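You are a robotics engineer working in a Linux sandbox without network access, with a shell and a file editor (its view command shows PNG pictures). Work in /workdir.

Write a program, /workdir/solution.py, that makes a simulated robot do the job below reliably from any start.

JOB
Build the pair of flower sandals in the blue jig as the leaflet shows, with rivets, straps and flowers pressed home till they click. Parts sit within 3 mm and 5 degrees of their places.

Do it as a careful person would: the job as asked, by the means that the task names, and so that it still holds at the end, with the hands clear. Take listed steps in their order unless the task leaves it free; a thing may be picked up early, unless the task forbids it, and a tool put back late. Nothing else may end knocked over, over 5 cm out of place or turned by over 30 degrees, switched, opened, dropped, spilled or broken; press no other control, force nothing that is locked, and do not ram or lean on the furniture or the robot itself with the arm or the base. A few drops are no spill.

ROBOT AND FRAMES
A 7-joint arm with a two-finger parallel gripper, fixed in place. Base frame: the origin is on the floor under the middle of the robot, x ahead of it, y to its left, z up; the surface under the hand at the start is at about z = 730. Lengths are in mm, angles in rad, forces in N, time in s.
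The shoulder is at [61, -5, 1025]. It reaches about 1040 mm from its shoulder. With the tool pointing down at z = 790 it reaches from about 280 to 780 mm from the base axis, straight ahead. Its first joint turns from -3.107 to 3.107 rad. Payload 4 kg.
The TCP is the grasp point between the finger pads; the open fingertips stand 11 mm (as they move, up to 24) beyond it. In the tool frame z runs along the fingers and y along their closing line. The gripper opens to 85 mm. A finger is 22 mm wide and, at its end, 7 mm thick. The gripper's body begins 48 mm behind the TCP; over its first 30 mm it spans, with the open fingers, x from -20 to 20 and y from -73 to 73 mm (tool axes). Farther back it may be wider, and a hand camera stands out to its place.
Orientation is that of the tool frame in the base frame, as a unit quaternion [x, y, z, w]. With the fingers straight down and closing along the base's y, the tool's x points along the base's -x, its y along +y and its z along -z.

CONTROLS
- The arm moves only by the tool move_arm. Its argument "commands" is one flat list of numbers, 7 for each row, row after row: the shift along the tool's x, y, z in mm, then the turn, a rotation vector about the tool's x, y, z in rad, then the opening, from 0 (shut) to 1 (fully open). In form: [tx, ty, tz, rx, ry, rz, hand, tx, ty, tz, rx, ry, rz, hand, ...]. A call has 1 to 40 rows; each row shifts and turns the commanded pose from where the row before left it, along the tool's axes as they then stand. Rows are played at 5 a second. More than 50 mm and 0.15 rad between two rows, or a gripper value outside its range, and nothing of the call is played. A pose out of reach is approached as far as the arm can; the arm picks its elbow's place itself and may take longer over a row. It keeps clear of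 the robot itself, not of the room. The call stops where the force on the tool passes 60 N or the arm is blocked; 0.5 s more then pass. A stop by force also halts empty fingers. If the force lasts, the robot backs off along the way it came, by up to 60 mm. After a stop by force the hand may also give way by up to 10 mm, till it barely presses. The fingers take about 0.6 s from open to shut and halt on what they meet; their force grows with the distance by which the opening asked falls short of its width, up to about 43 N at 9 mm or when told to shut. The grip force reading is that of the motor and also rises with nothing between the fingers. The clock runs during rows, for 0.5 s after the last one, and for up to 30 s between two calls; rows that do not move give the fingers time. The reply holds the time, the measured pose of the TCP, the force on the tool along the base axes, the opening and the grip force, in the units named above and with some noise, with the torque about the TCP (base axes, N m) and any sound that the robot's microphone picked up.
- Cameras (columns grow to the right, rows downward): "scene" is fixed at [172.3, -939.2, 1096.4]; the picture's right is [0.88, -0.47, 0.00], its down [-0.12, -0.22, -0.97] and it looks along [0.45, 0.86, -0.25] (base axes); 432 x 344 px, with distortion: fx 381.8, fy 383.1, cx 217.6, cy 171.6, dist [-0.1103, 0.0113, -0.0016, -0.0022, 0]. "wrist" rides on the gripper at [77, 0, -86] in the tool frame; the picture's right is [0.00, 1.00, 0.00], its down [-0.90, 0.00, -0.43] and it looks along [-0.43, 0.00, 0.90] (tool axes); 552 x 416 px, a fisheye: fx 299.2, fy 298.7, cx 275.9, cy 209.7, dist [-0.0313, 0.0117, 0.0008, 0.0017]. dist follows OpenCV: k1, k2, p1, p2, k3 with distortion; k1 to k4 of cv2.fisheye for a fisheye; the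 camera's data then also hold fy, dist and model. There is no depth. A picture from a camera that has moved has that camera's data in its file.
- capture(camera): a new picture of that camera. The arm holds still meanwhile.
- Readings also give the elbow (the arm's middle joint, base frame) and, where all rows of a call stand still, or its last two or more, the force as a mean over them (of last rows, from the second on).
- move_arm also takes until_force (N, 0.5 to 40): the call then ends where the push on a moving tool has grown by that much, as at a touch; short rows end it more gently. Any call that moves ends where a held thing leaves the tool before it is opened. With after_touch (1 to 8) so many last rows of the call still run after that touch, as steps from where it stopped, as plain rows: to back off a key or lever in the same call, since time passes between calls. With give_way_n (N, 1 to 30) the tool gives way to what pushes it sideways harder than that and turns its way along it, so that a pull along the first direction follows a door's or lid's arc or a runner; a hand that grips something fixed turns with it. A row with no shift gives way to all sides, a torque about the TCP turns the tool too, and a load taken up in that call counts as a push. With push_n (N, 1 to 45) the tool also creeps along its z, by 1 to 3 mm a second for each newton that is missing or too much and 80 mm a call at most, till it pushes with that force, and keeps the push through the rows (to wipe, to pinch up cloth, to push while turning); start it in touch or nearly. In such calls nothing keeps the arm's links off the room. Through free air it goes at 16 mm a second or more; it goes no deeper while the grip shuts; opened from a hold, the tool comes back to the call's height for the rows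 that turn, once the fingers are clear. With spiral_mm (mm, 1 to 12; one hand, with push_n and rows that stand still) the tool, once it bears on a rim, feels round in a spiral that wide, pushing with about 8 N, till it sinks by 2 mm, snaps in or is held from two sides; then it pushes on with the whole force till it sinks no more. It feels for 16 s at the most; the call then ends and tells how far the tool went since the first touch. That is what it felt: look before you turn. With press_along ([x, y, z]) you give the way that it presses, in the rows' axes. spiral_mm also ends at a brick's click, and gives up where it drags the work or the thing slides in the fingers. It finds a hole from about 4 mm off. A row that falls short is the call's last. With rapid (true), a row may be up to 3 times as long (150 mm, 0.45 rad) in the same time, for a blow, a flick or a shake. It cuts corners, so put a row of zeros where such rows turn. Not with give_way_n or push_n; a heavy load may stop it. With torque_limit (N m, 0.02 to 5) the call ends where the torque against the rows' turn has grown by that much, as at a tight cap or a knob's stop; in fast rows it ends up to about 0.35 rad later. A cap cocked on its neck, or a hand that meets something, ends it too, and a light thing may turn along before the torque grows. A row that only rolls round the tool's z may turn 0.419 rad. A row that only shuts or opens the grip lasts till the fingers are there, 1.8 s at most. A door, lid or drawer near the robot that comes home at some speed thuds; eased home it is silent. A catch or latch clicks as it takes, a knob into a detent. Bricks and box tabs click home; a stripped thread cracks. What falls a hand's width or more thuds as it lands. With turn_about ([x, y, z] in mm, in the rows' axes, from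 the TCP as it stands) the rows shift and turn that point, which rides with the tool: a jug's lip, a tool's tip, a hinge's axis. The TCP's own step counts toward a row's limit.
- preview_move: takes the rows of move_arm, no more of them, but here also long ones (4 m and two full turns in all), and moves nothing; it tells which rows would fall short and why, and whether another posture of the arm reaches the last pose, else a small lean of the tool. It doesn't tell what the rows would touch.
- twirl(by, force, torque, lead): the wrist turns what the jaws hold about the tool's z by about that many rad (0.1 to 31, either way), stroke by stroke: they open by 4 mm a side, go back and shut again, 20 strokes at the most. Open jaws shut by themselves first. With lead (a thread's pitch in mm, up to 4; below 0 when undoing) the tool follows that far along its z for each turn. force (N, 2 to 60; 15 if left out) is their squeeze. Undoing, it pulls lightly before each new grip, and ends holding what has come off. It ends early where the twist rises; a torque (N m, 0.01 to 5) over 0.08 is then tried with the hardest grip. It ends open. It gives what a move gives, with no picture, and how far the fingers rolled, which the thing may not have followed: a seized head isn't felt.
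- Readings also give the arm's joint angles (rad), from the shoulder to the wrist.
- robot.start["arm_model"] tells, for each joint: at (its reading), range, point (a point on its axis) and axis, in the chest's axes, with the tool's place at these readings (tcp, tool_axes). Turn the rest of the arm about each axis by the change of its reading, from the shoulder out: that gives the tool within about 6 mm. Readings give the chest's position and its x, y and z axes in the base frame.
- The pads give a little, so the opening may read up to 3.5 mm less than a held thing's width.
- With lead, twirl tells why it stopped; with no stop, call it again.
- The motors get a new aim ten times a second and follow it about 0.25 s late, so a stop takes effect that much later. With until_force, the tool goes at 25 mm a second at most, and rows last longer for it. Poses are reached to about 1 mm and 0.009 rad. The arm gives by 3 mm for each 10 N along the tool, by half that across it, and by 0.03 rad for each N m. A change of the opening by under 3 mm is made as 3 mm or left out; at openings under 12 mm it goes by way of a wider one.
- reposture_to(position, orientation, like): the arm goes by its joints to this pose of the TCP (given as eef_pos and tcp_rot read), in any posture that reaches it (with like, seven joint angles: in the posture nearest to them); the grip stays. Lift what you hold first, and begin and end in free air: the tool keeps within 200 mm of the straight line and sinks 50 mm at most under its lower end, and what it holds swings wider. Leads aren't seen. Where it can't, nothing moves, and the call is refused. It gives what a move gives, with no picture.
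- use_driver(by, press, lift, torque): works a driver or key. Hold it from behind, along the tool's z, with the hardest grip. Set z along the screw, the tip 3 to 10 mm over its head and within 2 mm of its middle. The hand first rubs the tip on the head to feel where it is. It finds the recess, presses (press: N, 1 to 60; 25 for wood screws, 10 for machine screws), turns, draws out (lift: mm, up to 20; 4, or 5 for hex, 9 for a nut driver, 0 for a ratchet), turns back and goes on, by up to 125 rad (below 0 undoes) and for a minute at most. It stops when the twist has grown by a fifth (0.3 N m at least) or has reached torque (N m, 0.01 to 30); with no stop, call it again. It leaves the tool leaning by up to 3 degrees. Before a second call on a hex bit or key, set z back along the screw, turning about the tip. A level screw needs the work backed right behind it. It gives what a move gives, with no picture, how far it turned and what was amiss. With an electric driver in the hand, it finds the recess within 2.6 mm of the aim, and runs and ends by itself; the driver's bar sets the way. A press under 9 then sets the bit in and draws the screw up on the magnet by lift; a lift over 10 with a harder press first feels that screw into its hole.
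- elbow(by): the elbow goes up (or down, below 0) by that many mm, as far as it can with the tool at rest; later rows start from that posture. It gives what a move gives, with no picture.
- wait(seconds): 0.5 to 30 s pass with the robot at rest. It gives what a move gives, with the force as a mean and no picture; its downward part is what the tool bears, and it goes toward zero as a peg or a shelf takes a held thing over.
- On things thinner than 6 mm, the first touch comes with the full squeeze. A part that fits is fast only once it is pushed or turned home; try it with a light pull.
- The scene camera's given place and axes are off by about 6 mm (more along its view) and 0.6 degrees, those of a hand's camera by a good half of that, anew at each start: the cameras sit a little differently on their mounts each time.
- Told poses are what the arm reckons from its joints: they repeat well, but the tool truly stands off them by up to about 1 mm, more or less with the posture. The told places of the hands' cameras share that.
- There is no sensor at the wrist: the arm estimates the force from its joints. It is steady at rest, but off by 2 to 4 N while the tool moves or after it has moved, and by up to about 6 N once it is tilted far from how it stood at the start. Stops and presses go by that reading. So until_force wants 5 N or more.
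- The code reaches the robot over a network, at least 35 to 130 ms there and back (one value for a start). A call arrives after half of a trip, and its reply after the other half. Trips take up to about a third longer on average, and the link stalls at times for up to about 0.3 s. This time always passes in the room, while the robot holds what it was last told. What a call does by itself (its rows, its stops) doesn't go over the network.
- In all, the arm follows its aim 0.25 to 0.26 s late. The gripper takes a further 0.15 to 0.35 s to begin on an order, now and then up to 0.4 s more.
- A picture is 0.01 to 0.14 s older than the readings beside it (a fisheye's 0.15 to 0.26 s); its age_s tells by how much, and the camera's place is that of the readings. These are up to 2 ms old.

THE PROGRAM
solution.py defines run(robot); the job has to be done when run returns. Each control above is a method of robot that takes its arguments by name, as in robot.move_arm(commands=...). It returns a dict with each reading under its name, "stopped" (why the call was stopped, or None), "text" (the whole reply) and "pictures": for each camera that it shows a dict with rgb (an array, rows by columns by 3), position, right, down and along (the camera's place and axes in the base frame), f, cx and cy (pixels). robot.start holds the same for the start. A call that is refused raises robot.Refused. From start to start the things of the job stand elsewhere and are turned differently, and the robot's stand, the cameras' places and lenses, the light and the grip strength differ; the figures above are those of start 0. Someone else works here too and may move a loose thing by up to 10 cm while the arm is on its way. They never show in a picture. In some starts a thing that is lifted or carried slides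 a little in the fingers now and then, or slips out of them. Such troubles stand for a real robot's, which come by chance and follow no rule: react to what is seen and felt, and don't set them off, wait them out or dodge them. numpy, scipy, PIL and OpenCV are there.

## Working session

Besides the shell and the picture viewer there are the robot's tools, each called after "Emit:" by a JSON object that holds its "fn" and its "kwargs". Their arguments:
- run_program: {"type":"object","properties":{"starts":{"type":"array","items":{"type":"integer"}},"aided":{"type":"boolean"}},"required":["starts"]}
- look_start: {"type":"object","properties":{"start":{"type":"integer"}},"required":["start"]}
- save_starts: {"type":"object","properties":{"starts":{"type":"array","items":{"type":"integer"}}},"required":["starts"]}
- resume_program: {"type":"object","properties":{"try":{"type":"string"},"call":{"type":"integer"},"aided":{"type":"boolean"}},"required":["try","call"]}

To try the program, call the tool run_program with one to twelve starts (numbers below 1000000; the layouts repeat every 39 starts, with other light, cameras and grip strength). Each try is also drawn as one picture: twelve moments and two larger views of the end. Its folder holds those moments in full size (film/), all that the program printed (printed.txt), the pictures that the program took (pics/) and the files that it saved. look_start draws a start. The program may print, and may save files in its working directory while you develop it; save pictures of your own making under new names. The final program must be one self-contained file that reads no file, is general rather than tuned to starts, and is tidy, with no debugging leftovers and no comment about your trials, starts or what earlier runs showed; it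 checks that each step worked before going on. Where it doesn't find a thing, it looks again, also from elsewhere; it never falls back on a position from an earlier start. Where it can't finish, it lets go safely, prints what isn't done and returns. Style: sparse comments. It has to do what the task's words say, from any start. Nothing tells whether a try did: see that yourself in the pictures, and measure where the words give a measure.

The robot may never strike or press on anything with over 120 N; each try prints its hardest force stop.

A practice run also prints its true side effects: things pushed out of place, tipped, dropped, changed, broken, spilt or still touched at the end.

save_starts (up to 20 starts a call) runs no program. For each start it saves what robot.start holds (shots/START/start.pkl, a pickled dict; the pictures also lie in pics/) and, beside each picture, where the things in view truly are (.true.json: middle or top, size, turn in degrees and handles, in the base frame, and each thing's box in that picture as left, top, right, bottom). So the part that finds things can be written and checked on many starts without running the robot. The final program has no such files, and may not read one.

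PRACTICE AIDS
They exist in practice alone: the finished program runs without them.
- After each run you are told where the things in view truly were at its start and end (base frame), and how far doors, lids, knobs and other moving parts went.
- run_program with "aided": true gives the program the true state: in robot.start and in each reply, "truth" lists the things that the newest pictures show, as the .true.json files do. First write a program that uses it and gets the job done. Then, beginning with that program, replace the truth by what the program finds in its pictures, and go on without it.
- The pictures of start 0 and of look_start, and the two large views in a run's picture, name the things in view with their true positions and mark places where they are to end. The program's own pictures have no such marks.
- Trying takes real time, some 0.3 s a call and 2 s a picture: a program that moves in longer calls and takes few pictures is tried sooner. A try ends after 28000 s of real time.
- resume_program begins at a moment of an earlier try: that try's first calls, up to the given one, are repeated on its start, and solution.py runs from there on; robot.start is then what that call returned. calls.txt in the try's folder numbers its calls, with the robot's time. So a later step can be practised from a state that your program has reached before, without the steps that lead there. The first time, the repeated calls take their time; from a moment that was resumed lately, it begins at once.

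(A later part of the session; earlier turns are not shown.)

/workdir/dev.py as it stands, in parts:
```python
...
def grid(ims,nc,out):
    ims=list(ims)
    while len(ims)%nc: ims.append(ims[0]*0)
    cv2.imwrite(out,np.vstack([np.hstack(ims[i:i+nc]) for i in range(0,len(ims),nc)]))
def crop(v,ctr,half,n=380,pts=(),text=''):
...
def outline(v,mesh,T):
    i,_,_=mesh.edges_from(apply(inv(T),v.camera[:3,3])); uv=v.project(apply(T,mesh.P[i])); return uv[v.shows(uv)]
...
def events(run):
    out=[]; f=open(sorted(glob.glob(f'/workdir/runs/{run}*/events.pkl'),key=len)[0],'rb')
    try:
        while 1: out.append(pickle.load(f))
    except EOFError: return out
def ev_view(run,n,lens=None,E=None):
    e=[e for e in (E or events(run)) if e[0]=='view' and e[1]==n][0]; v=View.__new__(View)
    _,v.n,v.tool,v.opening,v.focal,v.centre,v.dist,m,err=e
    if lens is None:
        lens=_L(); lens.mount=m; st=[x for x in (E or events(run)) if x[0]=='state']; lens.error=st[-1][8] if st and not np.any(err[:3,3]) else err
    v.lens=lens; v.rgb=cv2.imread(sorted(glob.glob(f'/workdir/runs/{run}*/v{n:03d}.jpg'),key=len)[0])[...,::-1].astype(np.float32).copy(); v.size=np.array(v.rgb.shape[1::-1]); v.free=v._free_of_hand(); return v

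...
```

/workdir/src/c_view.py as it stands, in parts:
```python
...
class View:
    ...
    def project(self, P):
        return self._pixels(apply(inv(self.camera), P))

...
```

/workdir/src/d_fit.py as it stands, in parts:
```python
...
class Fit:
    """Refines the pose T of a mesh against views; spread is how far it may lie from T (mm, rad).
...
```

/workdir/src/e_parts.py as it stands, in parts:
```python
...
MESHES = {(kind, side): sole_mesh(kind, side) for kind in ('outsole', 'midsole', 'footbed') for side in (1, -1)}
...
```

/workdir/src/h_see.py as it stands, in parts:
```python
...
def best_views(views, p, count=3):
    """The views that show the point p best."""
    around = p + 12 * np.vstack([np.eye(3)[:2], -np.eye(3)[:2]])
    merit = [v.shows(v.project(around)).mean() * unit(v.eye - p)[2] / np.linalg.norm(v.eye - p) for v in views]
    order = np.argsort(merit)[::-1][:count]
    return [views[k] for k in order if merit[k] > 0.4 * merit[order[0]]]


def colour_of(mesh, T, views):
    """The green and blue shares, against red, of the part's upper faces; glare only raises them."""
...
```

Emit:
{"fn": "run_program", "kwargs": {"starts": [20,21,22,23,24,25,26,27,28]}}

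```text
start 20: the program ran to its end; ended at 1026 s after 810 calls; force stops 0; side effects: none; picture: runs/030_start20/film.png
truly, at the start (base frame, mm): left outsole middle [735.0, 275.0, 755.0], turned -90.0 degrees; left midsole middle [735.0, 375.0, 743.0], turned -90.0 degrees; left footbed middle [721.0, 511.0, 743.0], turned 33.0 degrees; heel cushion middle [520.0, 160.0, 749.0], turned -90.0 degrees; right outsole middle [735.0, -65.0, 755.0], turned -90.0 degrees; right midsole middle [735.0, -165.0, 743.0], turned -90.0 degrees; right footbed middle [616.0, -330.0, 743.0], turned 75.0 degrees; heel cushion middle [520.0, 50.0, 749.0], turned -90.0 degrees; sole rivet middle [613.0, 235.0, 743.0], turned -52.0 degrees; sole rivet middle [547.0, 3.0, 743.0], turned 66.0 degrees; toe strap middle [536.0, 276.0, 748.0], turned -139.0 degrees; flower button middle [471.0, 324.0, 745.0], turned 145.0 degrees; instep strap middle [595.0, 352.0, 747.0], turned -30.0 degrees; heel strap middle [528.0, 393.0, 747.0], turned -43.0 degrees; sole rivet middle [574.0, 188.0, 743.0], turned -125.0 degrees; sole rivet middle [591.0, 72.0, 743.0], turned -144.0 degrees
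truly, at the end (base frame, mm): left outsole middle [721.0, 152.0, 769.0], turned -90.0 degrees; left midsole middle [721.0, 152.0, 765.0], turned -90.0 degrees; left footbed middle [721.0, 153.0, 773.0], turned -90.0 degrees; heel cushion middle [680.0, 153.0, 779.0], turned -6.0 degrees; right outsole middle [721.0, 59.0, 769.0], turned -90.0 degrees; right midsole middle [722.0, 59.0, 765.0], turned -91.0 degrees; right footbed middle [721.0, 59.0, 773.0], turned -91.0 degrees; heel cushion middle [681.0, 59.0, 779.0], turned -1.0 degrees; sole rivet middle [680.0, 152.0, 785.0], turned -52.0 degrees; toe strap middle [748.0, 152.0, 788.0], turned -89.0 degrees; flower button middle [748.0, 152.0, 809.0], turned -151.0 degrees; instep strap middle [714.0, 155.0, 792.0], turned -90.0 degrees; heel strap middle [673.0, 153.0, 789.0], turned -89.0 degrees; sole rivet middle [681.0, 59.0, 785.0], turned 158.0 degrees; toe strap middle [749.0, 60.0, 788.0], turned 89.0 degrees; flower button middle [749.0, 60.0, 809.0], turned -30.0 degrees
fitted 20 t 1026 wall 1915 ['part is not where it was']

start 21: the program ran to its end; ended at 935 s after 748 calls; force stops 0; side effects: none; picture: runs/030_start21/film.png
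truly, at the start (base frame, mm): left outsole middle [635.0, 175.0, 755.0], turned -90.0 degrees; left midsole middle [635.0, 275.0, 743.0], turned -90.0 degrees; left footbed middle [621.0, 445.0, 743.0], turned -24.0 degrees; heel cushion middle [420.0, 60.0, 749.0], turned -90.0 degrees; right outsole middle [635.0, -165.0, 755.0], turned -90.0 degrees; right midsole middle [669.0, -258.0, 743.0], turned 94.0 degrees; right footbed middle [564.0, -412.0, 743.0], turned -78.0 degrees; heel cushion middle [420.0, -50.0, 749.0], turned -90.0 degrees; sole rivet middle [438.0, -169.0, 743.0], turned -113.0 degrees; sole rivet middle [447.0, 214.0, 743.0], turned -27.0 degrees; toe strap middle [499.0, 138.0, 748.0], turned -17.0 degrees; flower button middle [453.0, 268.0, 745.0], turned -29.0 degrees; instep strap middle [407.0, 252.0, 747.0], turned 104.0 degrees; heel strap middle [534.0, 416.0, 747.0], turned 92.0 degrees; sole rivet middle [427.0, -6.0, 743.0], turned 153.0 degrees; sole rivet middle [497.0, -45.0, 743.0], turned -119.0 degrees
truly, at the end (base frame, mm): left outsole middle [622.0, 52.0, 769.0], turned -90.0 degrees; left midsole middle [622.0, 52.0, 765.0], turned -90.0 degrees; left footbed middle [622.0, 52.0, 773.0], turned -90.0 degrees; heel cushion middle [581.0, 52.0, 779.0], turned -123.0 degrees; right outsole middle [621.0, -41.0, 769.0], turned -90.0 degrees; right midsole middle [622.0, -41.0, 765.0], turned -90.0 degrees; right footbed middle [622.0, -41.0, 773.0], turned -90.0 degrees; heel cushion middle [581.0, -41.0, 779.0], turned 150.0 degrees; toe strap middle [650.0, 51.0, 788.0], turned -90.0 degrees; flower button middle [649.0, -39.0, 809.0], turned -29.0 degrees; instep strap middle [616.0, 54.0, 792.0], turned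 90.0 degrees; heel strap middle [575.0, -41.0, 789.0], turned -90.0 degrees; sole rivet middle [581.0, -41.0, 785.0], turned 49.0 degrees; sole rivet middle [581.0, 52.0, 785.0], turned -175.0 degrees; toe strap middle [649.0, -39.0, 788.0], turned -90.0 degrees; flower button middle [650.0, 51.0, 809.0], turned -30.0 degrees
fitted 20 t 935 wall 1726 ['part is not where it was', 'part is not where it was']

start 22: the program ran to its end; ended at 324 s after 220 calls; force stops 0; side effects: none; picture: runs/030_start22/film.png
truly, at the start (base frame, mm): left outsole middle [607.0, 185.0, 755.0], turned -105.0 degrees; left midsole middle [585.0, 275.0, 743.0], turned -90.0 degrees; left footbed middle [462.0, 431.0, 743.0], turned -58.0 degrees; heel cushion middle [370.0, 60.0, 749.0], turned -90.0 degrees; right outsole middle [585.0, -165.0, 755.0], turned -90.0 degrees; right midsole middle [608.0, -265.0, 743.0], turned 114.0 degrees; right footbed middle [610.0, -445.0, 742.0], turned -34.0 degrees; heel cushion middle [370.0, -50.0, 749.0], turned -90.0 degrees; sole rivet middle [430.0, 35.0, 743.0], turned -90.0 degrees; sole rivet middle [433.0, -41.0, 743.0], turned -141.0 degrees; toe strap middle [427.0, 168.0, 748.0], turned -89.0 degrees; flower button middle [307.0, 122.0, 738.0], turned -162.0 degrees; instep strap middle [419.0, 232.0, 747.0], turned 175.0 degrees; heel strap middle [587.0, 427.0, 747.0], turned -7.0 degrees; sole rivet middle [476.0, -187.0, 743.0], turned -136.0 degrees; sole rivet middle [493.0, -129.0, 743.0], turned -167.0 degrees
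truly, at the end (base frame, mm): left outsole middle [571.0, 52.0, 769.0], turned -89.0 degrees; left midsole middle [571.0, 52.0, 765.0], turned -90.0 degrees; left footbed middle [462.0, 431.0, 743.0], turned -58.0 degrees; heel cushion middle [370.0, 60.0, 749.0], turned -90.0 degrees; right outsole middle [570.0, -42.0, 769.0], turned -89.0 degrees; right midsole middle [608.0, -265.0, 743.0], turned 114.0 degrees; right footbed middle [610.0, -445.0, 742.0], turned -34.0 degrees; heel cushion middle [370.0, -50.0, 749.0], turned -90.0 degrees; sole rivet middle [430.0, 35.0, 743.0], turned -90.0 degrees; sole rivet middle [433.0, -41.0, 743.0], turned -141.0 degrees; toe strap middle [427.0, 168.0, 748.0], turned -89.0 degrees; flower button middle [307.0, 122.0, 738.0], turned -162.0 degrees; instep strap middle [419.0, 232.0, 747.0], turned 175.0 degrees; heel strap middle [587.0, 427.0, 747.0], turned -7.0 degrees; sole rivet middle [476.0, -187.0, 743.0], turned -136.0 degrees; sole rivet middle [493.0, -129.0, 743.0], turned -167.0 degrees
Stopped: no midsole was found. Not done: right midsole, left footbed, right footbed, left cushion, right cushion, left rivet, right rivet, left rivet, right rivet, left heel strap, right heel strap, left instep strap, right instep strap, left toe strap, right toe strap, left flower, right flower.
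fitted 3 t 324 wall 369 ['part is not where it was', 'part is not where it was']

start 23: the program ran to its end; ended at 1223 s after 909 calls; force stops 0; side effects: none; picture: runs/030_start23/film.png
truly, at the start (base frame, mm): left outsole middle [635.0, 225.0, 755.0], turned -90.0 degrees; left midsole middle [635.0, 325.0, 743.0], turned -90.0 degrees; left footbed middle [639.0, 473.0, 743.0], turned -54.0 degrees; heel cushion middle [420.0, 110.0, 749.0], turned -90.0 degrees; right outsole middle [635.0, -115.0, 755.0], turned -90.0 degrees; right midsole middle [635.0, -215.0, 743.0], turned -90.0 degrees; right footbed middle [647.0, -396.0, 742.0], turned -44.0 degrees; heel cushion middle [420.0, 0.0, 749.0], turned -90.0 degrees; sole rivet middle [443.0, 216.0, 743.0], turned -88.0 degrees; sole rivet middle [730.0, 22.0, 743.0], turned -99.0 degrees; toe strap middle [478.0, -12.0, 748.0], turned -57.0 degrees; flower button middle [537.0, 317.0, 745.0], turned 44.0 degrees; instep strap middle [454.0, 319.0, 747.0], turned 146.0 degrees; heel strap middle [511.0, 398.0, 747.0], turned -60.0 degrees; sole rivet middle [445.0, 44.0, 743.0], turned 168.0 degrees; sole rivet middle [427.0, 171.0, 743.0], turned -139.0 degrees
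truly, at the end (base frame, mm): left outsole middle [621.0, 103.0, 769.0], turned -90.0 degrees; left midsole middle [621.0, 103.0, 765.0], turned -90.0 degrees; left footbed middle [621.0, 103.0, 773.0], turned -90.0 degrees; heel cushion middle [581.0, 103.0, 779.0], turned -118.0 degrees; right outsole middle [621.0, 9.0, 769.0], turned -90.0 degrees; right midsole middle [621.0, 9.0, 765.0], turned -90.0 degrees; right footbed middle [622.0, 9.0, 773.0], turned -90.0 degrees; heel cushion middle [581.0, 9.0, 779.0], turned 154.0 degrees; sole rivet middle [581.0, 9.0, 785.0], turned 80.0 degrees; toe strap middle [649.0, 11.0, 788.0], turned -90.0 degrees; flower button middle [649.0, 102.0, 809.0], turned 30.0 degrees; instep strap middle [615.0, 105.0, 792.0], turned -90.0 degrees; heel strap middle [574.0, 103.0, 789.0], turned -90.0 degrees; sole rivet middle [580.0, 103.0, 785.0], turned 109.0 degrees; toe strap middle [649.0, 102.0, 788.0], turned -90.0 degrees; flower button middle [649.0, 11.0, 809.0], turned 151.0 degrees
fitted 20 t 1222 wall 2062 ['part is not where it was', 'part left fingers', 'part is not where it was', 'part is not where it was', 'part is not where it was', 'part is not where it was']

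start 24: the program ran to its end; ended at 987 s after 772 calls; force stops 0; side effects: none; picture: runs/030_start24/film.png
truly, at the start (base frame, mm): left outsole middle [685.0, 275.0, 755.0], turned -90.0 degrees; left midsole middle [685.0, 375.0, 743.0], turned -90.0 degrees; left footbed middle [712.0, 495.0, 743.0], turned -63.0 degrees; heel cushion middle [470.0, 160.0, 749.0], turned -90.0 degrees; right outsole middle [685.0, -65.0, 755.0], turned -90.0 degrees; right midsole middle [516.0, -155.0, 743.0], turned -176.0 degrees; right footbed middle [739.0, -335.0, 743.0], turned -46.0 degrees; heel cushion middle [470.0, 50.0, 749.0], turned -90.0 degrees; sole rivet middle [580.0, 252.0, 743.0], turned -74.0 degrees; sole rivet middle [480.0, -34.0, 743.0], turned -75.0 degrees; toe strap middle [481.0, 227.0, 748.0], turned -107.0 degrees; flower button middle [433.0, 305.0, 745.0], turned -152.0 degrees; instep strap middle [496.0, 373.0, 747.0], turned 52.0 degrees; heel strap middle [554.0, 565.0, 741.0], turned -91.0 degrees; sole rivet middle [782.0, 173.0, 743.0], turned 106.0 degrees; sole rivet middle [513.0, 283.0, 743.0], turned 17.0 degrees
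truly, at the end (base frame, mm): left outsole middle [672.0, 152.0, 769.0], turned -91.0 degrees; left midsole middle [672.0, 152.0, 765.0], turned -91.0 degrees; left footbed middle [672.0, 152.0, 773.0], turned -91.0 degrees; heel cushion middle [632.0, 153.0, 779.0], turned -2.0 degrees; right outsole middle [671.0, 58.0, 769.0], turned -90.0 degrees; right midsole middle [672.0, 58.0, 765.0], turned -90.0 degrees; right footbed middle [672.0, 57.0, 773.0], turned -90.0 degrees; heel cushion middle [631.0, 57.0, 779.0], turned 30.0 degrees; sole rivet middle [631.0, 153.0, 785.0], turned -75.0 degrees; sole rivet middle [631.0, 57.0, 785.0], turned 164.0 degrees; toe strap middle [699.0, 59.0, 788.0], turned -90.0 degrees; flower button middle [700.0, 150.0, 809.0], turned 89.0 degrees; instep strap middle [666.0, 155.0, 792.0], turned -91.0 degrees; heel strap middle [625.0, 153.0, 789.0], turned -91.0 degrees; toe strap middle [700.0, 150.0, 788.0], turned -91.0 degrees; flower button middle [699.0, 59.0, 809.0], turned 151.0 degrees
fitted 20 t 987 wall 1810 ['part is not where it was']

start 25: the program ran to its end; ended at 924 s after 743 calls; force stops 0; side effects: none; picture: runs/030_start25/film.png
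truly, at the start (base frame, mm): left outsole middle [685.0, 225.0, 755.0], turned -90.0 degrees; left midsole middle [685.0, 325.0, 743.0], turned -90.0 degrees; left footbed middle [504.0, 511.0, 741.0], turned -57.0 degrees; heel cushion middle [470.0, 110.0, 749.0], turned -90.0 degrees; right outsole middle [685.0, -115.0, 755.0], turned -90.0 degrees; right midsole middle [685.0, -215.0, 743.0], turned -90.0 degrees; right footbed middle [556.0, -380.0, 743.0], turned 172.0 degrees; heel cushion middle [470.0, 0.0, 749.0], turned -90.0 degrees; sole rivet middle [479.0, 69.0, 743.0], turned -178.0 degrees; sole rivet middle [585.0, 256.0, 743.0], turned 153.0 degrees; toe strap middle [538.0, 203.0, 748.0], turned -62.0 degrees; flower button middle [557.0, 327.0, 745.0], turned -138.0 degrees; instep strap middle [437.0, 285.0, 747.0], turned -126.0 degrees; heel strap middle [691.0, 508.0, 741.0], turned 117.0 degrees; sole rivet middle [487.0, 38.0, 743.0], turned 164.0 degrees; sole rivet middle [553.0, -134.0, 743.0], turned 92.0 degrees
truly, at the end (base frame, mm): left outsole middle [672.0, 102.0, 769.0], turned -90.0 degrees; left midsole middle [672.0, 101.0, 765.0], turned -90.0 degrees; left footbed middle [672.0, 102.0, 773.0], turned -90.0 degrees; heel cushion middle [632.0, 102.0, 779.0], turned -91.0 degrees; right outsole middle [672.0, 8.0, 769.0], turned -89.0 degrees; right midsole middle [672.0, 7.0, 765.0], turned -89.0 degrees; right footbed middle [672.0, 7.0, 773.0], turned -89.0 degrees; heel cushion middle [632.0, 7.0, 779.0], turned 3.0 degrees; sole rivet middle [631.0, 102.0, 785.0], turned 32.0 degrees; toe strap middle [700.0, 100.0, 788.0], turned -90.0 degrees; flower button middle [700.0, 100.0, 809.0], turned -151.0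 degrees; instep strap middle [666.0, 5.0, 792.0], turned -89.0 degrees; heel strap middle [625.0, 7.0, 789.0], turned -89.0 degrees; sole rivet middle [631.0, 7.0, 785.0], turned 105.0 degrees; toe strap middle [700.0, 9.0, 788.0], turned -89.0 degrees; flower button middle [700.0, 9.0, 809.0], turned -149.0 degrees
fitted 20 t 924 wall 1722 ['part is not where it was', 'part is not where it was']

start 26: the program ran to its end; ended at 2443 s after 1617 calls; force stops 0; side effects: none; picture: runs/030_start26/film.png
truly, at the start (base frame, mm): left outsole middle [585.0, 175.0, 755.0], turned -90.0 degrees; left midsole middle [585.0, 275.0, 743.0], turned -90.0 degrees; left footbed middle [593.0, 454.0, 742.0], turned 180.0 degrees; heel cushion middle [370.0, 60.0, 749.0], turned -90.0 degrees; right outsole middle [585.0, -165.0, 755.0], turned -90.0 degrees; right midsole middle [585.0, -265.0, 743.0], turned -90.0 degrees; right footbed middle [564.0, -400.0, 743.0], turned -68.0 degrees; heel cushion middle [370.0, -50.0, 749.0], turned -90.0 degrees; sole rivet middle [478.0, -179.0, 743.0], turned -163.0 degrees; sole rivet middle [425.0, 71.0, 743.0], turned 142.0 degrees; toe strap middle [469.0, 142.0, 748.0], turned -150.0 degrees; flower button middle [371.0, 256.0, 745.0], turned 20.0 degrees; instep strap middle [304.0, 197.0, 742.0], turned 113.0 degrees; heel strap middle [681.0, 459.0, 744.0], turned 118.0 degrees; sole rivet middle [409.0, -182.0, 743.0], turned -134.0 degrees; sole rivet middle [414.0, -139.0, 743.0], turned -140.0 degrees
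truly, at the end (base frame, mm): left outsole middle [571.0, 52.0, 769.0], turned -90.0 degrees; left midsole middle [571.0, 52.0, 765.0], turned -90.0 degrees; left footbed middle [571.0, 51.0, 773.0], turned -90.0 degrees; heel cushion middle [531.0, 52.0, 779.0], turned -90.0 degrees; right outsole middle [571.0, -41.0, 769.0], turned -91.0 degrees; right midsole middle [572.0, -41.0, 765.0], turned -91.0 degrees; right footbed middle [572.0, -41.0, 773.0], turned -91.0 degrees; heel cushion middle [531.0, -41.0, 779.0], turned -65.0 degrees; sole rivet middle [531.0, -41.0, 785.0], turned -165.0 degrees; sole rivet middle [531.0, 52.0, 785.0], turned 113.0 degrees; toe strap middle [469.0, 142.0, 748.0], turned -150.0 degrees; flower button middle [371.0, 256.0, 745.0], turned 20.0 degrees; instep strap middle [303.0, 197.0, 742.0], turned 114.0 degrees; heel strap middle [524.0, -40.0, 789.0], turned -91.0 degrees; sole rivet middle [605.0, -42.0, 781.0], turned -73.0 degrees; sole rivet middle [605.0, 52.0, 781.0], turned -139.0 degrees
Stopped: the right instep strap could not be fitted. Not done: right instep strap, left toe strap, right toe strap, left flower, right flower.
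fitted 15 t 2443 wall 3036 ['part is not where it was']

start 27: the program ran to its end; ended at 885 s after 729 calls; force stops 0; side effects: none; picture: runs/030_start27/film.png
truly, at the start (base frame, mm): left outsole middle [635.0, 325.0, 755.0], turned -90.0 degrees; left midsole middle [635.0, 425.0, 743.0], turned -90.0 degrees; left footbed middle [611.0, 576.0, 743.0], turned -58.0 degrees; heel cushion middle [420.0, 210.0, 749.0], turned -90.0 degrees; right outsole middle [635.0, -15.0, 755.0], turned -90.0 degrees; right midsole middle [635.0, -115.0, 743.0], turned -90.0 degrees; right footbed middle [557.0, -306.0, 740.0], turned 91.0 degrees; heel cushion middle [420.0, 100.0, 749.0], turned -90.0 degrees; sole rivet middle [477.0, 263.0, 743.0], turned -140.0 degrees; sole rivet middle [502.0, 51.0, 743.0], turned 7.0 degrees; toe strap middle [505.0, 325.0, 758.0], turned -90.0 degrees; flower button middle [430.0, 407.0, 745.0], turned 72.0 degrees; instep strap middle [394.0, 362.0, 747.0], turned 145.0 degrees; heel strap middle [446.0, 616.0, 741.0], turned 157.0 degrees; sole rivet middle [426.0, 142.0, 743.0], turned -143.0 degrees; sole rivet middle [545.0, 10.0, 743.0], turned 158.0 degrees
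truly, at the end (base frame, mm): left outsole middle [622.0, 202.0, 769.0], turned -91.0 degrees; left midsole middle [622.0, 202.0, 765.0], turned -91.0 degrees; left footbed middle [622.0, 202.0, 773.0], turned -90.0 degrees; heel cushion middle [581.0, 203.0, 779.0], turned -89.0 degrees; right outsole middle [622.0, 108.0, 769.0], turned -89.0 degrees; right midsole middle [622.0, 108.0, 765.0], turned -89.0 degrees; right footbed middle [622.0, 108.0, 773.0], turned -89.0 degrees; heel cushion middle [582.0, 107.0, 779.0], turned -150.0 degrees; sole rivet middle [581.0, 203.0, 785.0], turned -140.0 degrees; sole rivet middle [581.0, 107.0, 785.0], turned -25.0 degrees; toe strap middle [650.0, 201.0, 788.0], turned -90.0 degrees; flower button middle [650.0, 201.0, 809.0], turned -31.0 degrees; instep strap middle [616.0, 205.0, 792.0], turned -90.0 degrees; heel strap middle [575.0, 107.0, 789.0], turned -90.0 degrees; toe strap middle [650.0, 109.0, 788.0], turned -89.0 degrees; flower button middle [650.0, 109.0, 809.0], turned -150.0 degrees
fitted 20 t 885 wall 1740 []

start 28: the program ran to its end; ended at 1231 s after 919 calls; force stops 0; side effects: none; picture: runs/030_start28/film.png
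truly, at the start (base frame, mm): left outsole middle [735.0, 325.0, 755.0], turned -90.0 degrees; left midsole middle [735.0, 425.0, 743.0], turned -90.0 degrees; left footbed middle [799.0, 572.0, 743.0], turned 26.0 degrees; heel cushion middle [520.0, 210.0, 749.0], turned -90.0 degrees; right outsole middle [735.0, -15.0, 755.0], turned -90.0 degrees; right midsole middle [761.0, -120.0, 743.0], turned 86.0 degrees; right footbed middle [765.0, -278.0, 743.0], turned -65.0 degrees; heel cushion middle [520.0, 100.0, 749.0], turned -90.0 degrees; sole rivet middle [569.0, -48.0, 743.0], turned -98.0 degrees; sole rivet middle [584.0, 114.0, 743.0], turned 92.0 degrees; toe strap middle [593.0, 296.0, 748.0], turned 25.0 degrees; flower button middle [575.0, 391.0, 745.0], turned 117.0 degrees; instep strap middle [469.0, 267.0, 747.0], turned -57.0 degrees; heel strap middle [503.0, 441.0, 747.0], turned 75.0 degrees; sole rivet middle [539.0, 42.0, 743.0], turned 130.0 degrees; sole rivet middle [589.0, -12.0, 743.0], turned -105.0 degrees
truly, at the end (base frame, mm): left outsole middle [722.0, 202.0, 769.0], turned -91.0 degrees; left midsole middle [722.0, 202.0, 765.0], turned -91.0 degrees; left footbed middle [722.0, 202.0, 773.0], turned -90.0 degrees; heel cushion middle [681.0, 203.0, 779.0], turned 152.0 degrees; right outsole middle [722.0, 108.0, 769.0], turned -90.0 degrees; right midsole middle [722.0, 107.0, 765.0], turned -90.0 degrees; right footbed middle [722.0, 107.0, 773.0], turned -89.0 degrees; heel cushion middle [682.0, 107.0, 779.0], turned -163.0 degrees; sole rivet middle [681.0, 203.0, 785.0], turned -175.0 degrees; toe strap middle [750.0, 109.0, 788.0], turned 90.0 degrees; flower button middle [750.0, 201.0, 809.0], turned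 -150.0 degrees; instep strap middle [716.0, 105.0, 792.0], turned -89.0 degrees; heel strap middle [675.0, 203.0, 789.0], turned -91.0 degrees; sole rivet middle [681.0, 107.0, 785.0], turned -69.0 degrees; toe strap middle [750.0, 201.0, 788.0], turned 90.0 degrees; flower button middle [750.0, 109.0, 809.0], turned 150.0 degrees
fitted 20 t 1231 wall 2280 ['part left fingers']
```

```bash
cd /workdir; grep -E "stock|refit|TROUBLE|pick|STEP" runs/030_start22/log.txt | sed "s/'//g; s/\"//g" | cut -c1-900 | head -30
```

```text
  59 c45 stock v7 None gone [] new [(footbed, 1) [461. 431. 742.] t1 0.77, (footbed, -1) [ 609. -445.  739.] t4 0.76, (midsole, -1) [ 607. -265.  742.] t0 0.80, (outsole, 1) [606. 185. 754.] t1 0.75, (midsole, 1) [584. 274. 742.] t1 0.75, (outsole, -1) [ 585. -165.  754.] t1 0.72, (heel strap, 0) [586. 427. 746.] t50 0.79, (instep strap, 0) [ 360. -110.  746.] t88 0.74, (instep strap, 0) [418. 232. 747.] t87 0.73, (toe strap, 0) [425. 168. 747.] t88 0.71, (toe strap, 0) [ 397. -202.  747.] t86 0.64, (flower, 0) [ 326. -325.  743.] t3 0.71, (cushion, 0) [369.  60. 748.] t0 0.78, (cushion, 0) [369. -49. 748.] t0 0.77, (flower, 0) [306. 123. 738.] t18 0.70, (rivet, 0) [429.  35. 742.] t1 0.80, (rivet, 0) [433. -40. 742.] t1 0.78, (rivet, 0) [ 476. -187.  742.] t1 0.78, (rivet, 0) [ 493. -129.  742.] t1 0.75] missing [(heel strap, 0)]
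  59 c45 == STEP left outsole q [ 0.1  0.4  0.5  1.8 -0.3  0.8  0.3] wall 81
  59 c45  pick (outsole, 1) final [591.5 190.5 761.2] yaw -15 pitch 0 w48 g8 -> [554.3  53.5 775.6] yaw -0 pitch 0
  79 c51   refit v16 (outsole, 1) 0.78 [603.3 185.4 739. ] y-14.9 t0.1 moved [ 0.6 -0.1  0.5] [ 1.   0.1 -0. ] 
  93 c65 == STEP right outsole q [ 0.3  0.7  0.3  1.6 -0.3  0.8  0.2] wall 117
  93 c65  pick (outsole, -1) final [ 569.9 -166.5  760.9] yaw -0 pitch -0 w49 g8 -> [553.9 -43.1 775.4] yaw -0 pitch 0
  99 c71   refit v20 (outsole, -1) 0.78 [ 581.3 -164.9  739.1] y-0.2 t0.0 moved [-0.5 -0.5  1. ] [-1.3 -0.3 -0. ] 
 114 c86 == STEP left midsole q [ 0.1  0.7  0.3  1.7 -0.3  0.8  0.3] wall 145
 114 c86  pick (midsole, 1) final [568.9 276.6 760.8] yaw 0 pitch -0 w49 g8 -> [554.6  53.1 783.4] yaw 0 pitch 0
 122 c92   refit v24 (midsole, 1) 0.83 [581.1 274.5 738.7] y-0.1 t0.0 moved [ 0.4 -0.   0.8] [ 1.  -0.3 -0.2] 
 139 c107 == STEP right midsole q [ 0.3  0.7  0.3  1.7 -0.3  0.8  0.2] wall 179
 139 c107  pick (midsole, -1) final [ 620.4 -256.8  760.3] yaw -156 pitch 0 w49 g8 -> [553.5 -43.4 783.5] yaw 0 pitch 0
 149 c113   refit v28 (midsole, -1) NOT SEEN 
 149 c113  TROUBLE the part is not where it was [ 607. -265.  742.]
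 163 c124 stock v29 (midsole, -1) gone [] new [(midsole, -1) [ 607. -265.  742.] t0 0.85] missing [(heel strap, 0)]
 163 c124  pick (midsole, -1) final [ 635.5 -251.4  760.6] yaw -156 pitch 0 w48 g8 -> [537.5 -42.3 783.5] yaw 0 pitch 0
 172 c130   refit v33 (midsole, -1) NOT SEEN 
 172 c130  TROUBLE the part is not where it was [ 607. -265.  742.]
 187 c141 stock v34 (midsole, -1) gone [] new [] missing [(midsole, -1), (heel strap, 0)]
 214 c165 stock v37 (midsole, -1) gone [] new [] missing [(midsole, -1), (heel strap, 0)]
 255 c189 stock v45 (midsole, -1) gone [] new [(heel strap, 0) [415. 399. 768.] t11 0.57] missing [(midsole, -1)]
 301 c215 stock v53 (midsole, -1) gone [((heel strap, 0), array([415., 399., 768.]))] new [] missing [(midsole, -1), (heel strap, 0)]
```

```bash
cd /workdir && sed -n '/STEP right instep/,$p' runs/030_start26/log.txt | cut -c1-190 | head -36; sed -n '/STEP right instep/,$p' runs/030_start26/log.txt | awk '{print $3,$4}' | sed 's/v[0-9]*//' | sort | uniq -c
```

```text
 686 c553 == STEP right instep strap q [ 0.4  0.7  0.5  1.6 -0.3  1.   0.2] wall 1249
 709 c577 stock v99 ('instep strap', 0) gone [] new ["('instep strap', 0) [695. 127. 753.] t96 0.49"] missing []
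 738 c586 stock v107 ('instep strap', 0) gone [(('instep strap', 0), array([695., 127., 753.]))] new [] missing [('instep strap', 0)]
 766 c610 stock v110 ('instep strap', 0) gone [] new ["('instep strap', 0) [695. 128. 754.] t96 0.49"] missing []
 794 c619 stock v118 ('instep strap', 0) gone [(('instep strap', 0), array([695., 128., 754.]))] new [] missing [('instep strap', 0)]
 822 c643 stock v121 ('instep strap', 0) gone [] new ["('instep strap', 0) [ 693. -407.  762.] t141 0.48"] missing []
 851 c652 stock v129 ('instep strap', 0) gone [(('instep strap', 0), array([ 693., -407.,  762.]))] new [] missing [('instep strap', 0)]
 880 c677 stock v132 ('instep strap', 0) gone [] new ["('instep strap', 0) [ 694. -407.  760.] t137 0.48"] missing []
 909 c686 stock v140 ('instep strap', 0) gone [(('instep strap', 0), array([ 694., -407.,  760.]))] new [] missing [('instep strap', 0)]
 936 c710 stock v143 ('instep strap', 0) gone [] new [] missing [('instep strap', 0)]
 983 c734 stock v151 ('instep strap', 0) gone [] new [] missing [('instep strap', 0)]
1029 c759 stock v159 ('instep strap', 0) gone [] new ["('instep strap', 0) [697.  44. 754.] t7 0.53"] missing []
1046 c768 stock v167 ('instep strap', 0) gone [(('instep strap', 0), array([697.,  44., 754.]))] new [] missing [('instep strap', 0)]
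1081 c793 stock v170 ('instep strap', 0) gone [] new [] missing [('instep strap', 0)]
1125 c817 stock v178 ('instep strap', 0) gone [] new [] missing [('instep strap', 0)]
1169 c842 stock v186 ('instep strap', 0) gone [] new ["('instep strap', 0) [ 696. -133.  753.] t7 0.51"] missing []
1184 c851 stock v194 ('instep strap', 0) gone [(('instep strap', 0), array([ 696., -133.,  753.]))] new [] missing [('instep strap', 0)]
1211 c875 stock v197 ('instep strap', 0) gone [] new [] missing [('instep strap', 0)]
1255 c900 stock v205 ('instep strap', 0) gone [] new [] missing [('instep strap', 0)]
1289 c917       ! reposture_to []
1305 c929 stock v213 ('instep strap', 0) gone [] new ["('instep strap', 0) [696.  33. 759.] t7 0.51"] missing []
1320 c938 stock v221 ('instep strap', 0) gone [(('instep strap', 0), array([696.,  33., 759.]))] new [] missing [('instep strap', 0)]
1350 c963 stock v224 ('instep strap', 0) gone [] new [] missing [('instep strap', 0)]
1394 c987 stock v232 ('instep strap', 0) gone [] new [] missing [('instep strap', 0)]
1439 c1011 stock v240 ('instep strap', 0) gone [] new ["('instep strap', 0) [697.  90. 755.] t7 0.52"] missing []
1454 c1020 stock v248 ('instep strap', 0) gone [(('instep strap', 0), array([697.,  90., 755.]))] new [] missing [('instep strap', 0)]
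1483 c1044 stock v251 ('instep strap', 0) gone [] new ["('instep strap', 0) [695. 129. 755.] t95 0.49"] missing []
1512 c1053 stock v259 ('instep strap', 0) gone [(('instep strap', 0), array([695., 129., 755.]))] new [] missing [('instep strap', 0)]
1538 c1077 stock v262 ('instep strap', 0) gone [] new ["('instep strap', 0) [695. 127. 755.] t94 0.49"] missing []
1567 c1086 stock v270 ('instep strap', 0) gone [(('instep strap', 0), array([695., 127., 755.]))] new [] missing [('instep strap', 0)]
1596 c1111 stock v273 ('instep strap', 0) gone [] new ["('instep strap', 0) [695. 126. 754.] t94 0.49"] missing []
1622 c1120 stock v281 ('instep strap', 0) gone [(('instep strap', 0), array([695., 126., 754.]))] new [] missing [('instep strap', 0)]
1650 c1145 stock v284 ('instep strap', 0) gone [] new ["('instep strap', 0) [695. 128. 754.] t97 0.49"] missing []
1678 c1154 stock v292 ('instep strap', 0) gone [(('instep strap', 0), array([695., 128., 754.]))] new [] missing [('instep strap', 0)]
1706 c1179 stock v295 ('instep strap', 0) gone [] new ["('instep strap', 0) [695. 129. 756.] t95 0.49"] missing []
1734 c1188 stock v303 ('instep strap', 0) gone [(('instep strap', 0), array([695., 129., 756.]))] new [] missing [('instep strap', 0)]
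      2 ! reposture_to
      1 == STEP
     58 stock 
```

```bash
cd /workdir && cat > t18.py <<'E'
from dev import *
ims=[]
E=events('030_start22')
for n in (27,28,32,33):
    v=ev_view('030_start22',n,None,E); F=[e for e in E if e[0]=='fit' and n in e[4]][0]
    ims.append(crop(v,np.array([607,-265,743.]),85,300,[(outline(v,MESHES[F[2]],F[3])[::3],(255,0,0))],f'22 v{n}'))
    print(n,colour_of(MESHES[F[2]],F[3],[v]),Fit(MESHES[F[2]],F[3],[v],[4,4,3,.15,.15,.15],(3,2,1.5,1.2)).score)
E=events('030_start26'); p=np.array([304,197,742.])
for ns in (range(7,15),range(143,151),range(151,159),range(159,167)):
    v=best_views([ev_view('030_start26',n,None,E) for n in ns],p)[0]; ims.append(crop(v,p,60,300,[(v.project(p),(0,0,255))],f'26 v{v.n}'))
grid(ims,4,'/tmp/m.png')
E
python3 t18.py; cat src/c_view.py src/d_fit.py
```

```text
27 [0.97 0.79] 0.8895729869958697
28 [0.97 0.79] 0.9101895285460551
32 [1.   0.86] 0.9053319761160562
33 [0.97 0.78] 0.9008930419395565
# ---------------------------------------------------------------- pictures

class View:
    """A picture of the hand camera, with the tool's pose at that moment."""

    def __init__(self, picture, lens, opening):
        self.lens = lens
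        self.focal = np.array([picture['f'], picture['fy']])
        self.centre = np.array([picture['cx'], picture['cy']])
        self.dist = np.asarray(picture['dist'], float)
        self.tool = lens.told(picture) @ inv(lens.mount)
        self.opening = opening
        self.rgb = cv2.GaussianBlur(np.asarray(picture['rgb'], np.float32), (0, 0), 0.6)
        self.size = np.array(self.rgb.shape[1::-1])
        self.free = self._free_of_hand()

    @property
    def camera(self):
        return self.tool @ self.lens.mount @ self.lens.error

    def _pixels(self, C):
        r = np.hypot(C[..., 0], C[..., 1]) + 1e-9
        t = np.arctan2(r, C[..., 2])
        k, t2 = self.dist, t * t
        scale = t * (1 + t2 * (k[0] + t2 * (k[1] + t2 * (k[2] + t2 * k[3])))) / r
        return C[..., :2] * scale[..., None] * self.focal + self.centre

    def project(self, P):
        return self._pixels(apply(inv(self.camera), P))

    def _free_of_hand(self):
        """For each pixel: 0 shows nothing, 1 only what is between the fingers, 2 anything."""
        free = np.zeros(self.size[::-1], np.uint8)
        cv2.circle(free, tuple(int(c) for c in self.centre), int(1.02 * self.focal[0]), 2, -1)
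        to_camera = inv(self.lens.mount @ self.lens.error)
        for box, level in hand_outline(self.opening):
            corners = self._pixels(apply(to_camera, box))
            cv2.fillConvexPoly(free, cv2.convexHull(np.round(corners).astype(np.int32)), level)
        return cv2.erode(free, np.ones((5, 5), np.uint8), borderValue=0)

    def shows(self, uv, level=2):
        u, v = np.moveaxis(np.clip(np.round(uv), 0, self.size - 1).astype(int), -1, 0)
        return self.free[v, u] >= level

    def level(self, P):
        Q = apply(inv(self.tool), P)
        between = (np.abs(Q[:, 1]) < self.opening / 2 + 0.5) & (Q[:, 0] > -13) & (Q[:, 2] < fingertip(self.opening) + 12)
        return np.where(between, 1, 2)

    @property
    def eye(self):
        return self.camera[:3, 3]

    def sample(self, uv):
        flat = uv.reshape(-1, 2).astype(np.float32)
        n = len(flat)
        flat = np.vstack([flat, np.zeros((-n % 512 + 512, 2), np.float32)]).reshape(-1, 512, 2)
        out = cv2.remap(self.rgb, flat, None, cv2.INTER_LINEAR, borderMode=cv2.BORDER_REPLICATE)
        return out.reshape(-1, 3)[:n].reshape(*uv.shape[:-1], 3)


class Lens:
    """Where the hand camera sits on the tool: as told, and the error found by calibration."""

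    def __init__(self, start):
        tool = pose(start['eef_pos'], Rotation.from_quat(start['tcp_rot']).as_matrix())
        self.mount = inv(tool) @ self.told(start['pictures']['wrist'])
        self.error = np.eye(4)

    @staticmethod
    def told(picture):
        axes = np.array([picture['right'], picture['down'], picture['along']], float).T
        return pose(picture['position'], Rotation.from_matrix(axes).as_matrix())


def box_points(x, y, z, n=4):
    return np.array(list(itertools.product(*(np.linspace(*r, n) for r in (x, y, z)))))


def fingertip(opening):
    """How far the fingertips stand beyond the TCP."""
    return np.interp(opening, [0, 8.4, 21.3, 42.1, 64, 85.3], [24, 24, 23.4, 21.2, 17.2, 11])


def hand_outline(opening):
    h, tip = opening / 2, fingertip(opening)
    boxes = []
    for s in (1, -1):
        boxes += [(box_points((-11, 11), (s * h, s * (h + 7.5)), (tip - 38, tip - 1)), 1),
                  (box_points((-8, 8), (s * (h + 6), s * (h + 14)), (tip - 45, tip - 7)), 1),
                  (box_points((-13, 13), (s * h, s * (h + 21)), (tip - 70, tip - 42)), 1),
                  (np.vstack([box_points((-13, 13), (s * (h + 12), s * (h + 31)), (tip - 60, tip - 48)),
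                              box_points((-13, 13), (s * 14, s * (h / 2 + 50)), (-78, -68))]), 1)]
    return boxes + [(box_points((-20, 20), (-38, 38), (-78, -60), 7), 0)]


# ---------------------------------------------------------------- fitting edges

class Sight:
    """The edge points of a posed mesh that one view shows."""

    def __init__(self, view, mesh, T, screens=()):
        eye = apply(inv(T), view.eye)
        index, f1, f2 = mesh.edges_from(eye)
        P = apply(T, mesh.P[index])
        level = view.level(P)
        keep = view.shows(view.project(P), level)
        for other, U in screens:
            keep &= ~other.hides(apply(inv(U), view.eye), apply(inv(U), P))
        self.share = mesh.weight[index][keep].sum() / max(mesh.weight[index].sum(), 1e-6)
        self.view, self.mesh, self.index, self.level = view, mesh, index[keep], level[keep, None]
        self.lit = mesh.brighter_side(index, f1, f2, T[2, :3])[keep, None]
        self.tinted = np.where((f1 * f2 < 0)[keep, None], np.sign(f1)[keep, None], self.lit)
        ray = unit(eye - mesh.P[self.index])
        self.weight = mesh.weight[self.index] * np.linalg.norm(cross(ray, mesh.tangent[self.index]), axis=1)

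    def _lay(self, T):
        """Places, pixels, pixel normals (away from the first face) and their gradients."""
        P = apply(T, self.mesh.P[self.index])
        uv = self.view.project(P[None] + 0.1 * np.vstack([np.zeros(3), np.eye(3)])[:, None])
        J = (uv[1:] - uv[0]) / 0.1
        t = unit(np.einsum('knc,nk->nc', J, self.mesh.tangent[self.index] @ T[:3, :3].T))
        n = np.c_[-t[:, 1], t[:, 0]]
        return P, uv[0], n, np.einsum('knc,nc->nk', J, n)

    def _profile(self, uv, n, reach):
        """Edge strength (0 to 1) and raw slope across each point, every half pixel."""
        steps = np.arange(-2 * reach - 2, 2 * reach + 3) / 2
        spots = uv[:, None] + steps[None, :, None] * n[:, None]
        side = 0.8 * np.c_[n[:, 1], -n[:, 0]][:, None]
        colour = (self.view.sample(spots + side) + self.view.sample(spots - side)) / 2
        change = colour[:, 4:] - colour[:, :-4]
        slope = np.linalg.norm(change, axis=2)
        level = np.linalg.norm(colour[:, 4:] + colour[:, :-4], axis=2) / 2
        contrast = slope / (0.1 * np.minimum(level, 220) + 7)
        wrong_way = (change[..., 0] + change[..., 2]) * self.lit > 0
        strength = contrast ** 2 / (1 + contrast ** 2) * np.where(wrong_way, 0.3, 1)
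        if self.mesh.tint is not None:
            hue = np.log(colour + 15) @ self.mesh.tint
            fade = np.maximum((hue[:, :-4] - hue[:, 4:]) * self.tinted / 0.1, 0)
            strength = np.maximum(strength, fade ** 2 / (1 + fade ** 2))
        return strength * self.view.shows(spots[:, 2:-2], self.level), slope, steps[2:-2]

    def measure(self, T, sigma):
        P, uv, n, grad = self._lay(T)
        strength, slope, steps = self._profile(uv, n, int(np.ceil(2.5 * sigma + 1)))
        a, b, c = slope[:, :-2], slope[:, 1:-1], slope[:, 2:]
        offset = steps[1:-1] + 0.25 * np.clip((a - c) / np.minimum(a - 2 * b + c, -1e-6), -1, 1)
        merit = strength[:, 1:-1] * ((b >= a) & (b > c)) * np.exp(-0.5 * (offset / sigma) ** 2)
        best = merit.argmax(1)
        rows = np.arange(len(best))
        return P, grad, offset[rows, best], merit[rows, best]


class Fit:
    """Refines the pose T of a mesh against views; spread is how far it may lie from T (mm, rad).

    A riding pose is in the tool's frame. The score is the share of the expected outline that is there."""

    def __init__(self, mesh, T, views, spread, sigmas=(4, 3, 2, 1.5, 1.2, 1), prior=None, screens=(), riding=False):
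        prior = T if prior is None else prior
        stiff = np.diag(1 / np.asarray(spread, float) ** 2) if np.ndim(spread) == 1 else np.linalg.inv(spread)
        frames = [v.tool if riding else np.eye(4) for v in views]
        sights, self.info = [], np.zeros((6, 6))
        for k, sigma in enumerate(sigmas):
            if k % 2 == 0:
                sights = [(Sight(v, mesh, F @ T, screens), F) for v, F in zip(views, frames)]
                sights = [(s, F) for s, F in sights if len(s.index) > 3]
            for _ in range(2):
                self.info, pull = np.zeros((6, 6)), stiff @ gap(T, prior)
                for sight, F in sights:
                    P, grad, offset, merit = sight.measure(F @ T, sigma)
                    grad, P = grad @ F[:3, :3], apply(inv(F), P)
                    J = np.c_[grad, cross(P - T[:3, 3], grad)]
                    w = merit * sight.weight / sigma ** 2
                    self.info += J.T @ (J * w[:, None])
                    pull += J.T @ (w * offset)
                T = nudge(T, np.linalg.solve(self.info + stiff, pull))
        total = sum(s.weight.sum() for s, _ in sights) + 1e-6
        self.pose = T
        self.score = sum(s.measure(F @ T, 1.2)[3] @ s.weight for s, F in sights) / total
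        self.share = max([s.share for s, _ in sights], default=0)
        self.length = total * mesh.spacing / max(sum(s.share for s, _ in sights), 0.3)


# ---------------------------------------------------------------- searching

class Template:
    """The edges that a mesh resting as given shows from above, with the direction in which they brighten."""

    def __init__(self, mesh, rest, symmetry=360, count=70):
        self.mesh, self.rest = mesh, rest
        index, f1, f2 = mesh.edges_from(apply(inv(self.rest), (0, 0, 400)))
        lit = mesh.brighter_side(index, f1, f2, rest[2, :3])
        tangent = mesh.tangent[index] @ rest[:3, :3].T
        weight = mesh.weight[index] * np.hypot(tangent[:, 0], tangent[:, 1]) * np.abs(lit)
        total = np.cumsum(weight)
        count = min(count, int(total[-1]))
        pick = np.searchsorted(total, (np.arange(count) + 0.5) * total[-1] / count)
        self.points = apply(self.rest, mesh.P[index[pick]])
        self.angles = np.arctan2(tangent[pick, 1], tangent[pick, 0]) + lit[pick] * np.pi / 2
        self.yaws = np.linspace(0, symmetry, int(np.ceil(np.radians(symmetry) * mesh.radius / 5)), endpoint=False)


class Relief:
    """Edge strength by direction on level planes, averaged over views: the planes that things reach stay sharp."""
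    BINS, STEP = 16, 4.0

    def __init__(self, views, low, high, cell=2.0):
        self.views, self.low, self.cell = views, np.asarray(low, float), cell
        x, y = (np.arange(a, b, cell) for a, b in zip(low, high))
        self.xy = np.stack(np.meshgrid(x, y, indexing='ij'), -1)
        self.layers = {}

    def layer(self, z):
        k = int(round(z / self.STEP))
        if k not in self.layers:
            P = np.dstack([self.xy, np.full(self.xy.shape[:2], k * self.STEP)])
            total, weights = np.zeros((self.BINS, *P.shape[:2]), np.float32), np.zeros(P.shape[:2], np.float32)
            for view in self.views:
                uv, ray = view.project(P), view.eye - P
                far = np.linalg.norm(ray, axis=2)
                weight = ndimage.minimum_filter(view.shows(uv), 3) * (np.maximum(ray[..., 2], 0) / far) ** 4 * (200 / far) ** 2
                if weight.any():
                    box = ndimage.find_objects((weight > 0).astype(np.uint8))[0]
                    sharp = view.focal[0] / np.min(far) * self.cell
                    total[(slice(None), *box)] += self._responses(view, uv[box], sharp) * weight[box].astype(np.float32)
                    weights += weight
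            self.layers[k] = (total / (weights + 0.02) * 255).astype(np.uint8)
        return self.layers[k]

    def _responses(self, view, uv, pixels):
        red = cv2.GaussianBlur(np.ascontiguousarray(view.rgb[..., 0]), (0, 0), 0.25 * pixels)
        level = np.log(cv2.remap(red, uv.astype(np.float32), None, cv2.INTER_LINEAR) + 25)
        gx, gy = cv2.Sobel(level, -1, 0, 1) / 4, cv2.Sobel(level, -1, 1, 0) / 4
        square = gx * gx + gy * gy + 1e-9
        strength, size = square / (square + 0.15 ** 2), np.sqrt(square)
        out = []
        for angle in np.arange(self.BINS) * 2 * np.pi / self.BINS:
            along = np.maximum((gx * float(np.cos(angle)) + gy * float(np.sin(angle))) / size, 0) ** 2
            response = strength * along * along
            out.append(cv2.addWeighted(cv2.dilate(response, np.ones((3, 3))), 0.6, response, 0.4, 0))
        return np.array(out)

    def _scan(self, template, floor, box, yaws):
        """The best match of the template at each cell of the box, and the yaw that gives it."""
        start, stop = np.array([(b.start, b.stop) for b in box]).T
        best, turned = 0, np.zeros(stop - start, np.float32)
        for yaw in yaws:
            P = apply(turn(EZ, yaw), template.points)
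            bins = np.round((template.angles + np.radians(yaw)) * self.BINS / (2 * np.pi)).astype(int) % self.BINS
            steps = np.round(P[:, :2] / self.cell).astype(int)
            total = np.zeros(stop - start, np.uint16)
            for (i, j), (k, m), z, b in zip((start + steps).tolist(), (stop + steps).tolist(), P[:, 2], bins):
                source = self.layer(floor + z)[b, max(i, 0):max(k, 0), max(j, 0):max(m, 0)]
                i, j = max(-i, 0), max(-j, 0)
                total[i:i + source.shape[0], j:j + source.shape[1]] += source
            turned[total > best] = yaw
            best = np.maximum(best, total)
        return best / (255 * len(template.points)), turned

    def matches(self, template, floor, allowed, least, most, yaws=None):
        """The best separate matches among the allowed cells, as (strength, pose)."""
        if not allowed.any():
            return []
        box = ndimage.find_objects(allowed.astype(np.uint8))[0]
        strength, turned = self._scan(template, floor, box, template.yaws if yaws is None else yaws)
        strength *= allowed[box]
        size = int(0.6 * template.mesh.radius / self.cell) * 2 + 1
        peaks = np.argwhere((strength >= ndimage.maximum_filter(strength, size)) & (strength > least))
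        peaks = sorted(map(tuple, peaks), key=lambda p: -strength[p])[:most]
        return [(strength[p], shift(*self.xy[box][p], floor) @ turn(EZ, turned[p]) @ template.rest) for p in peaks]
```

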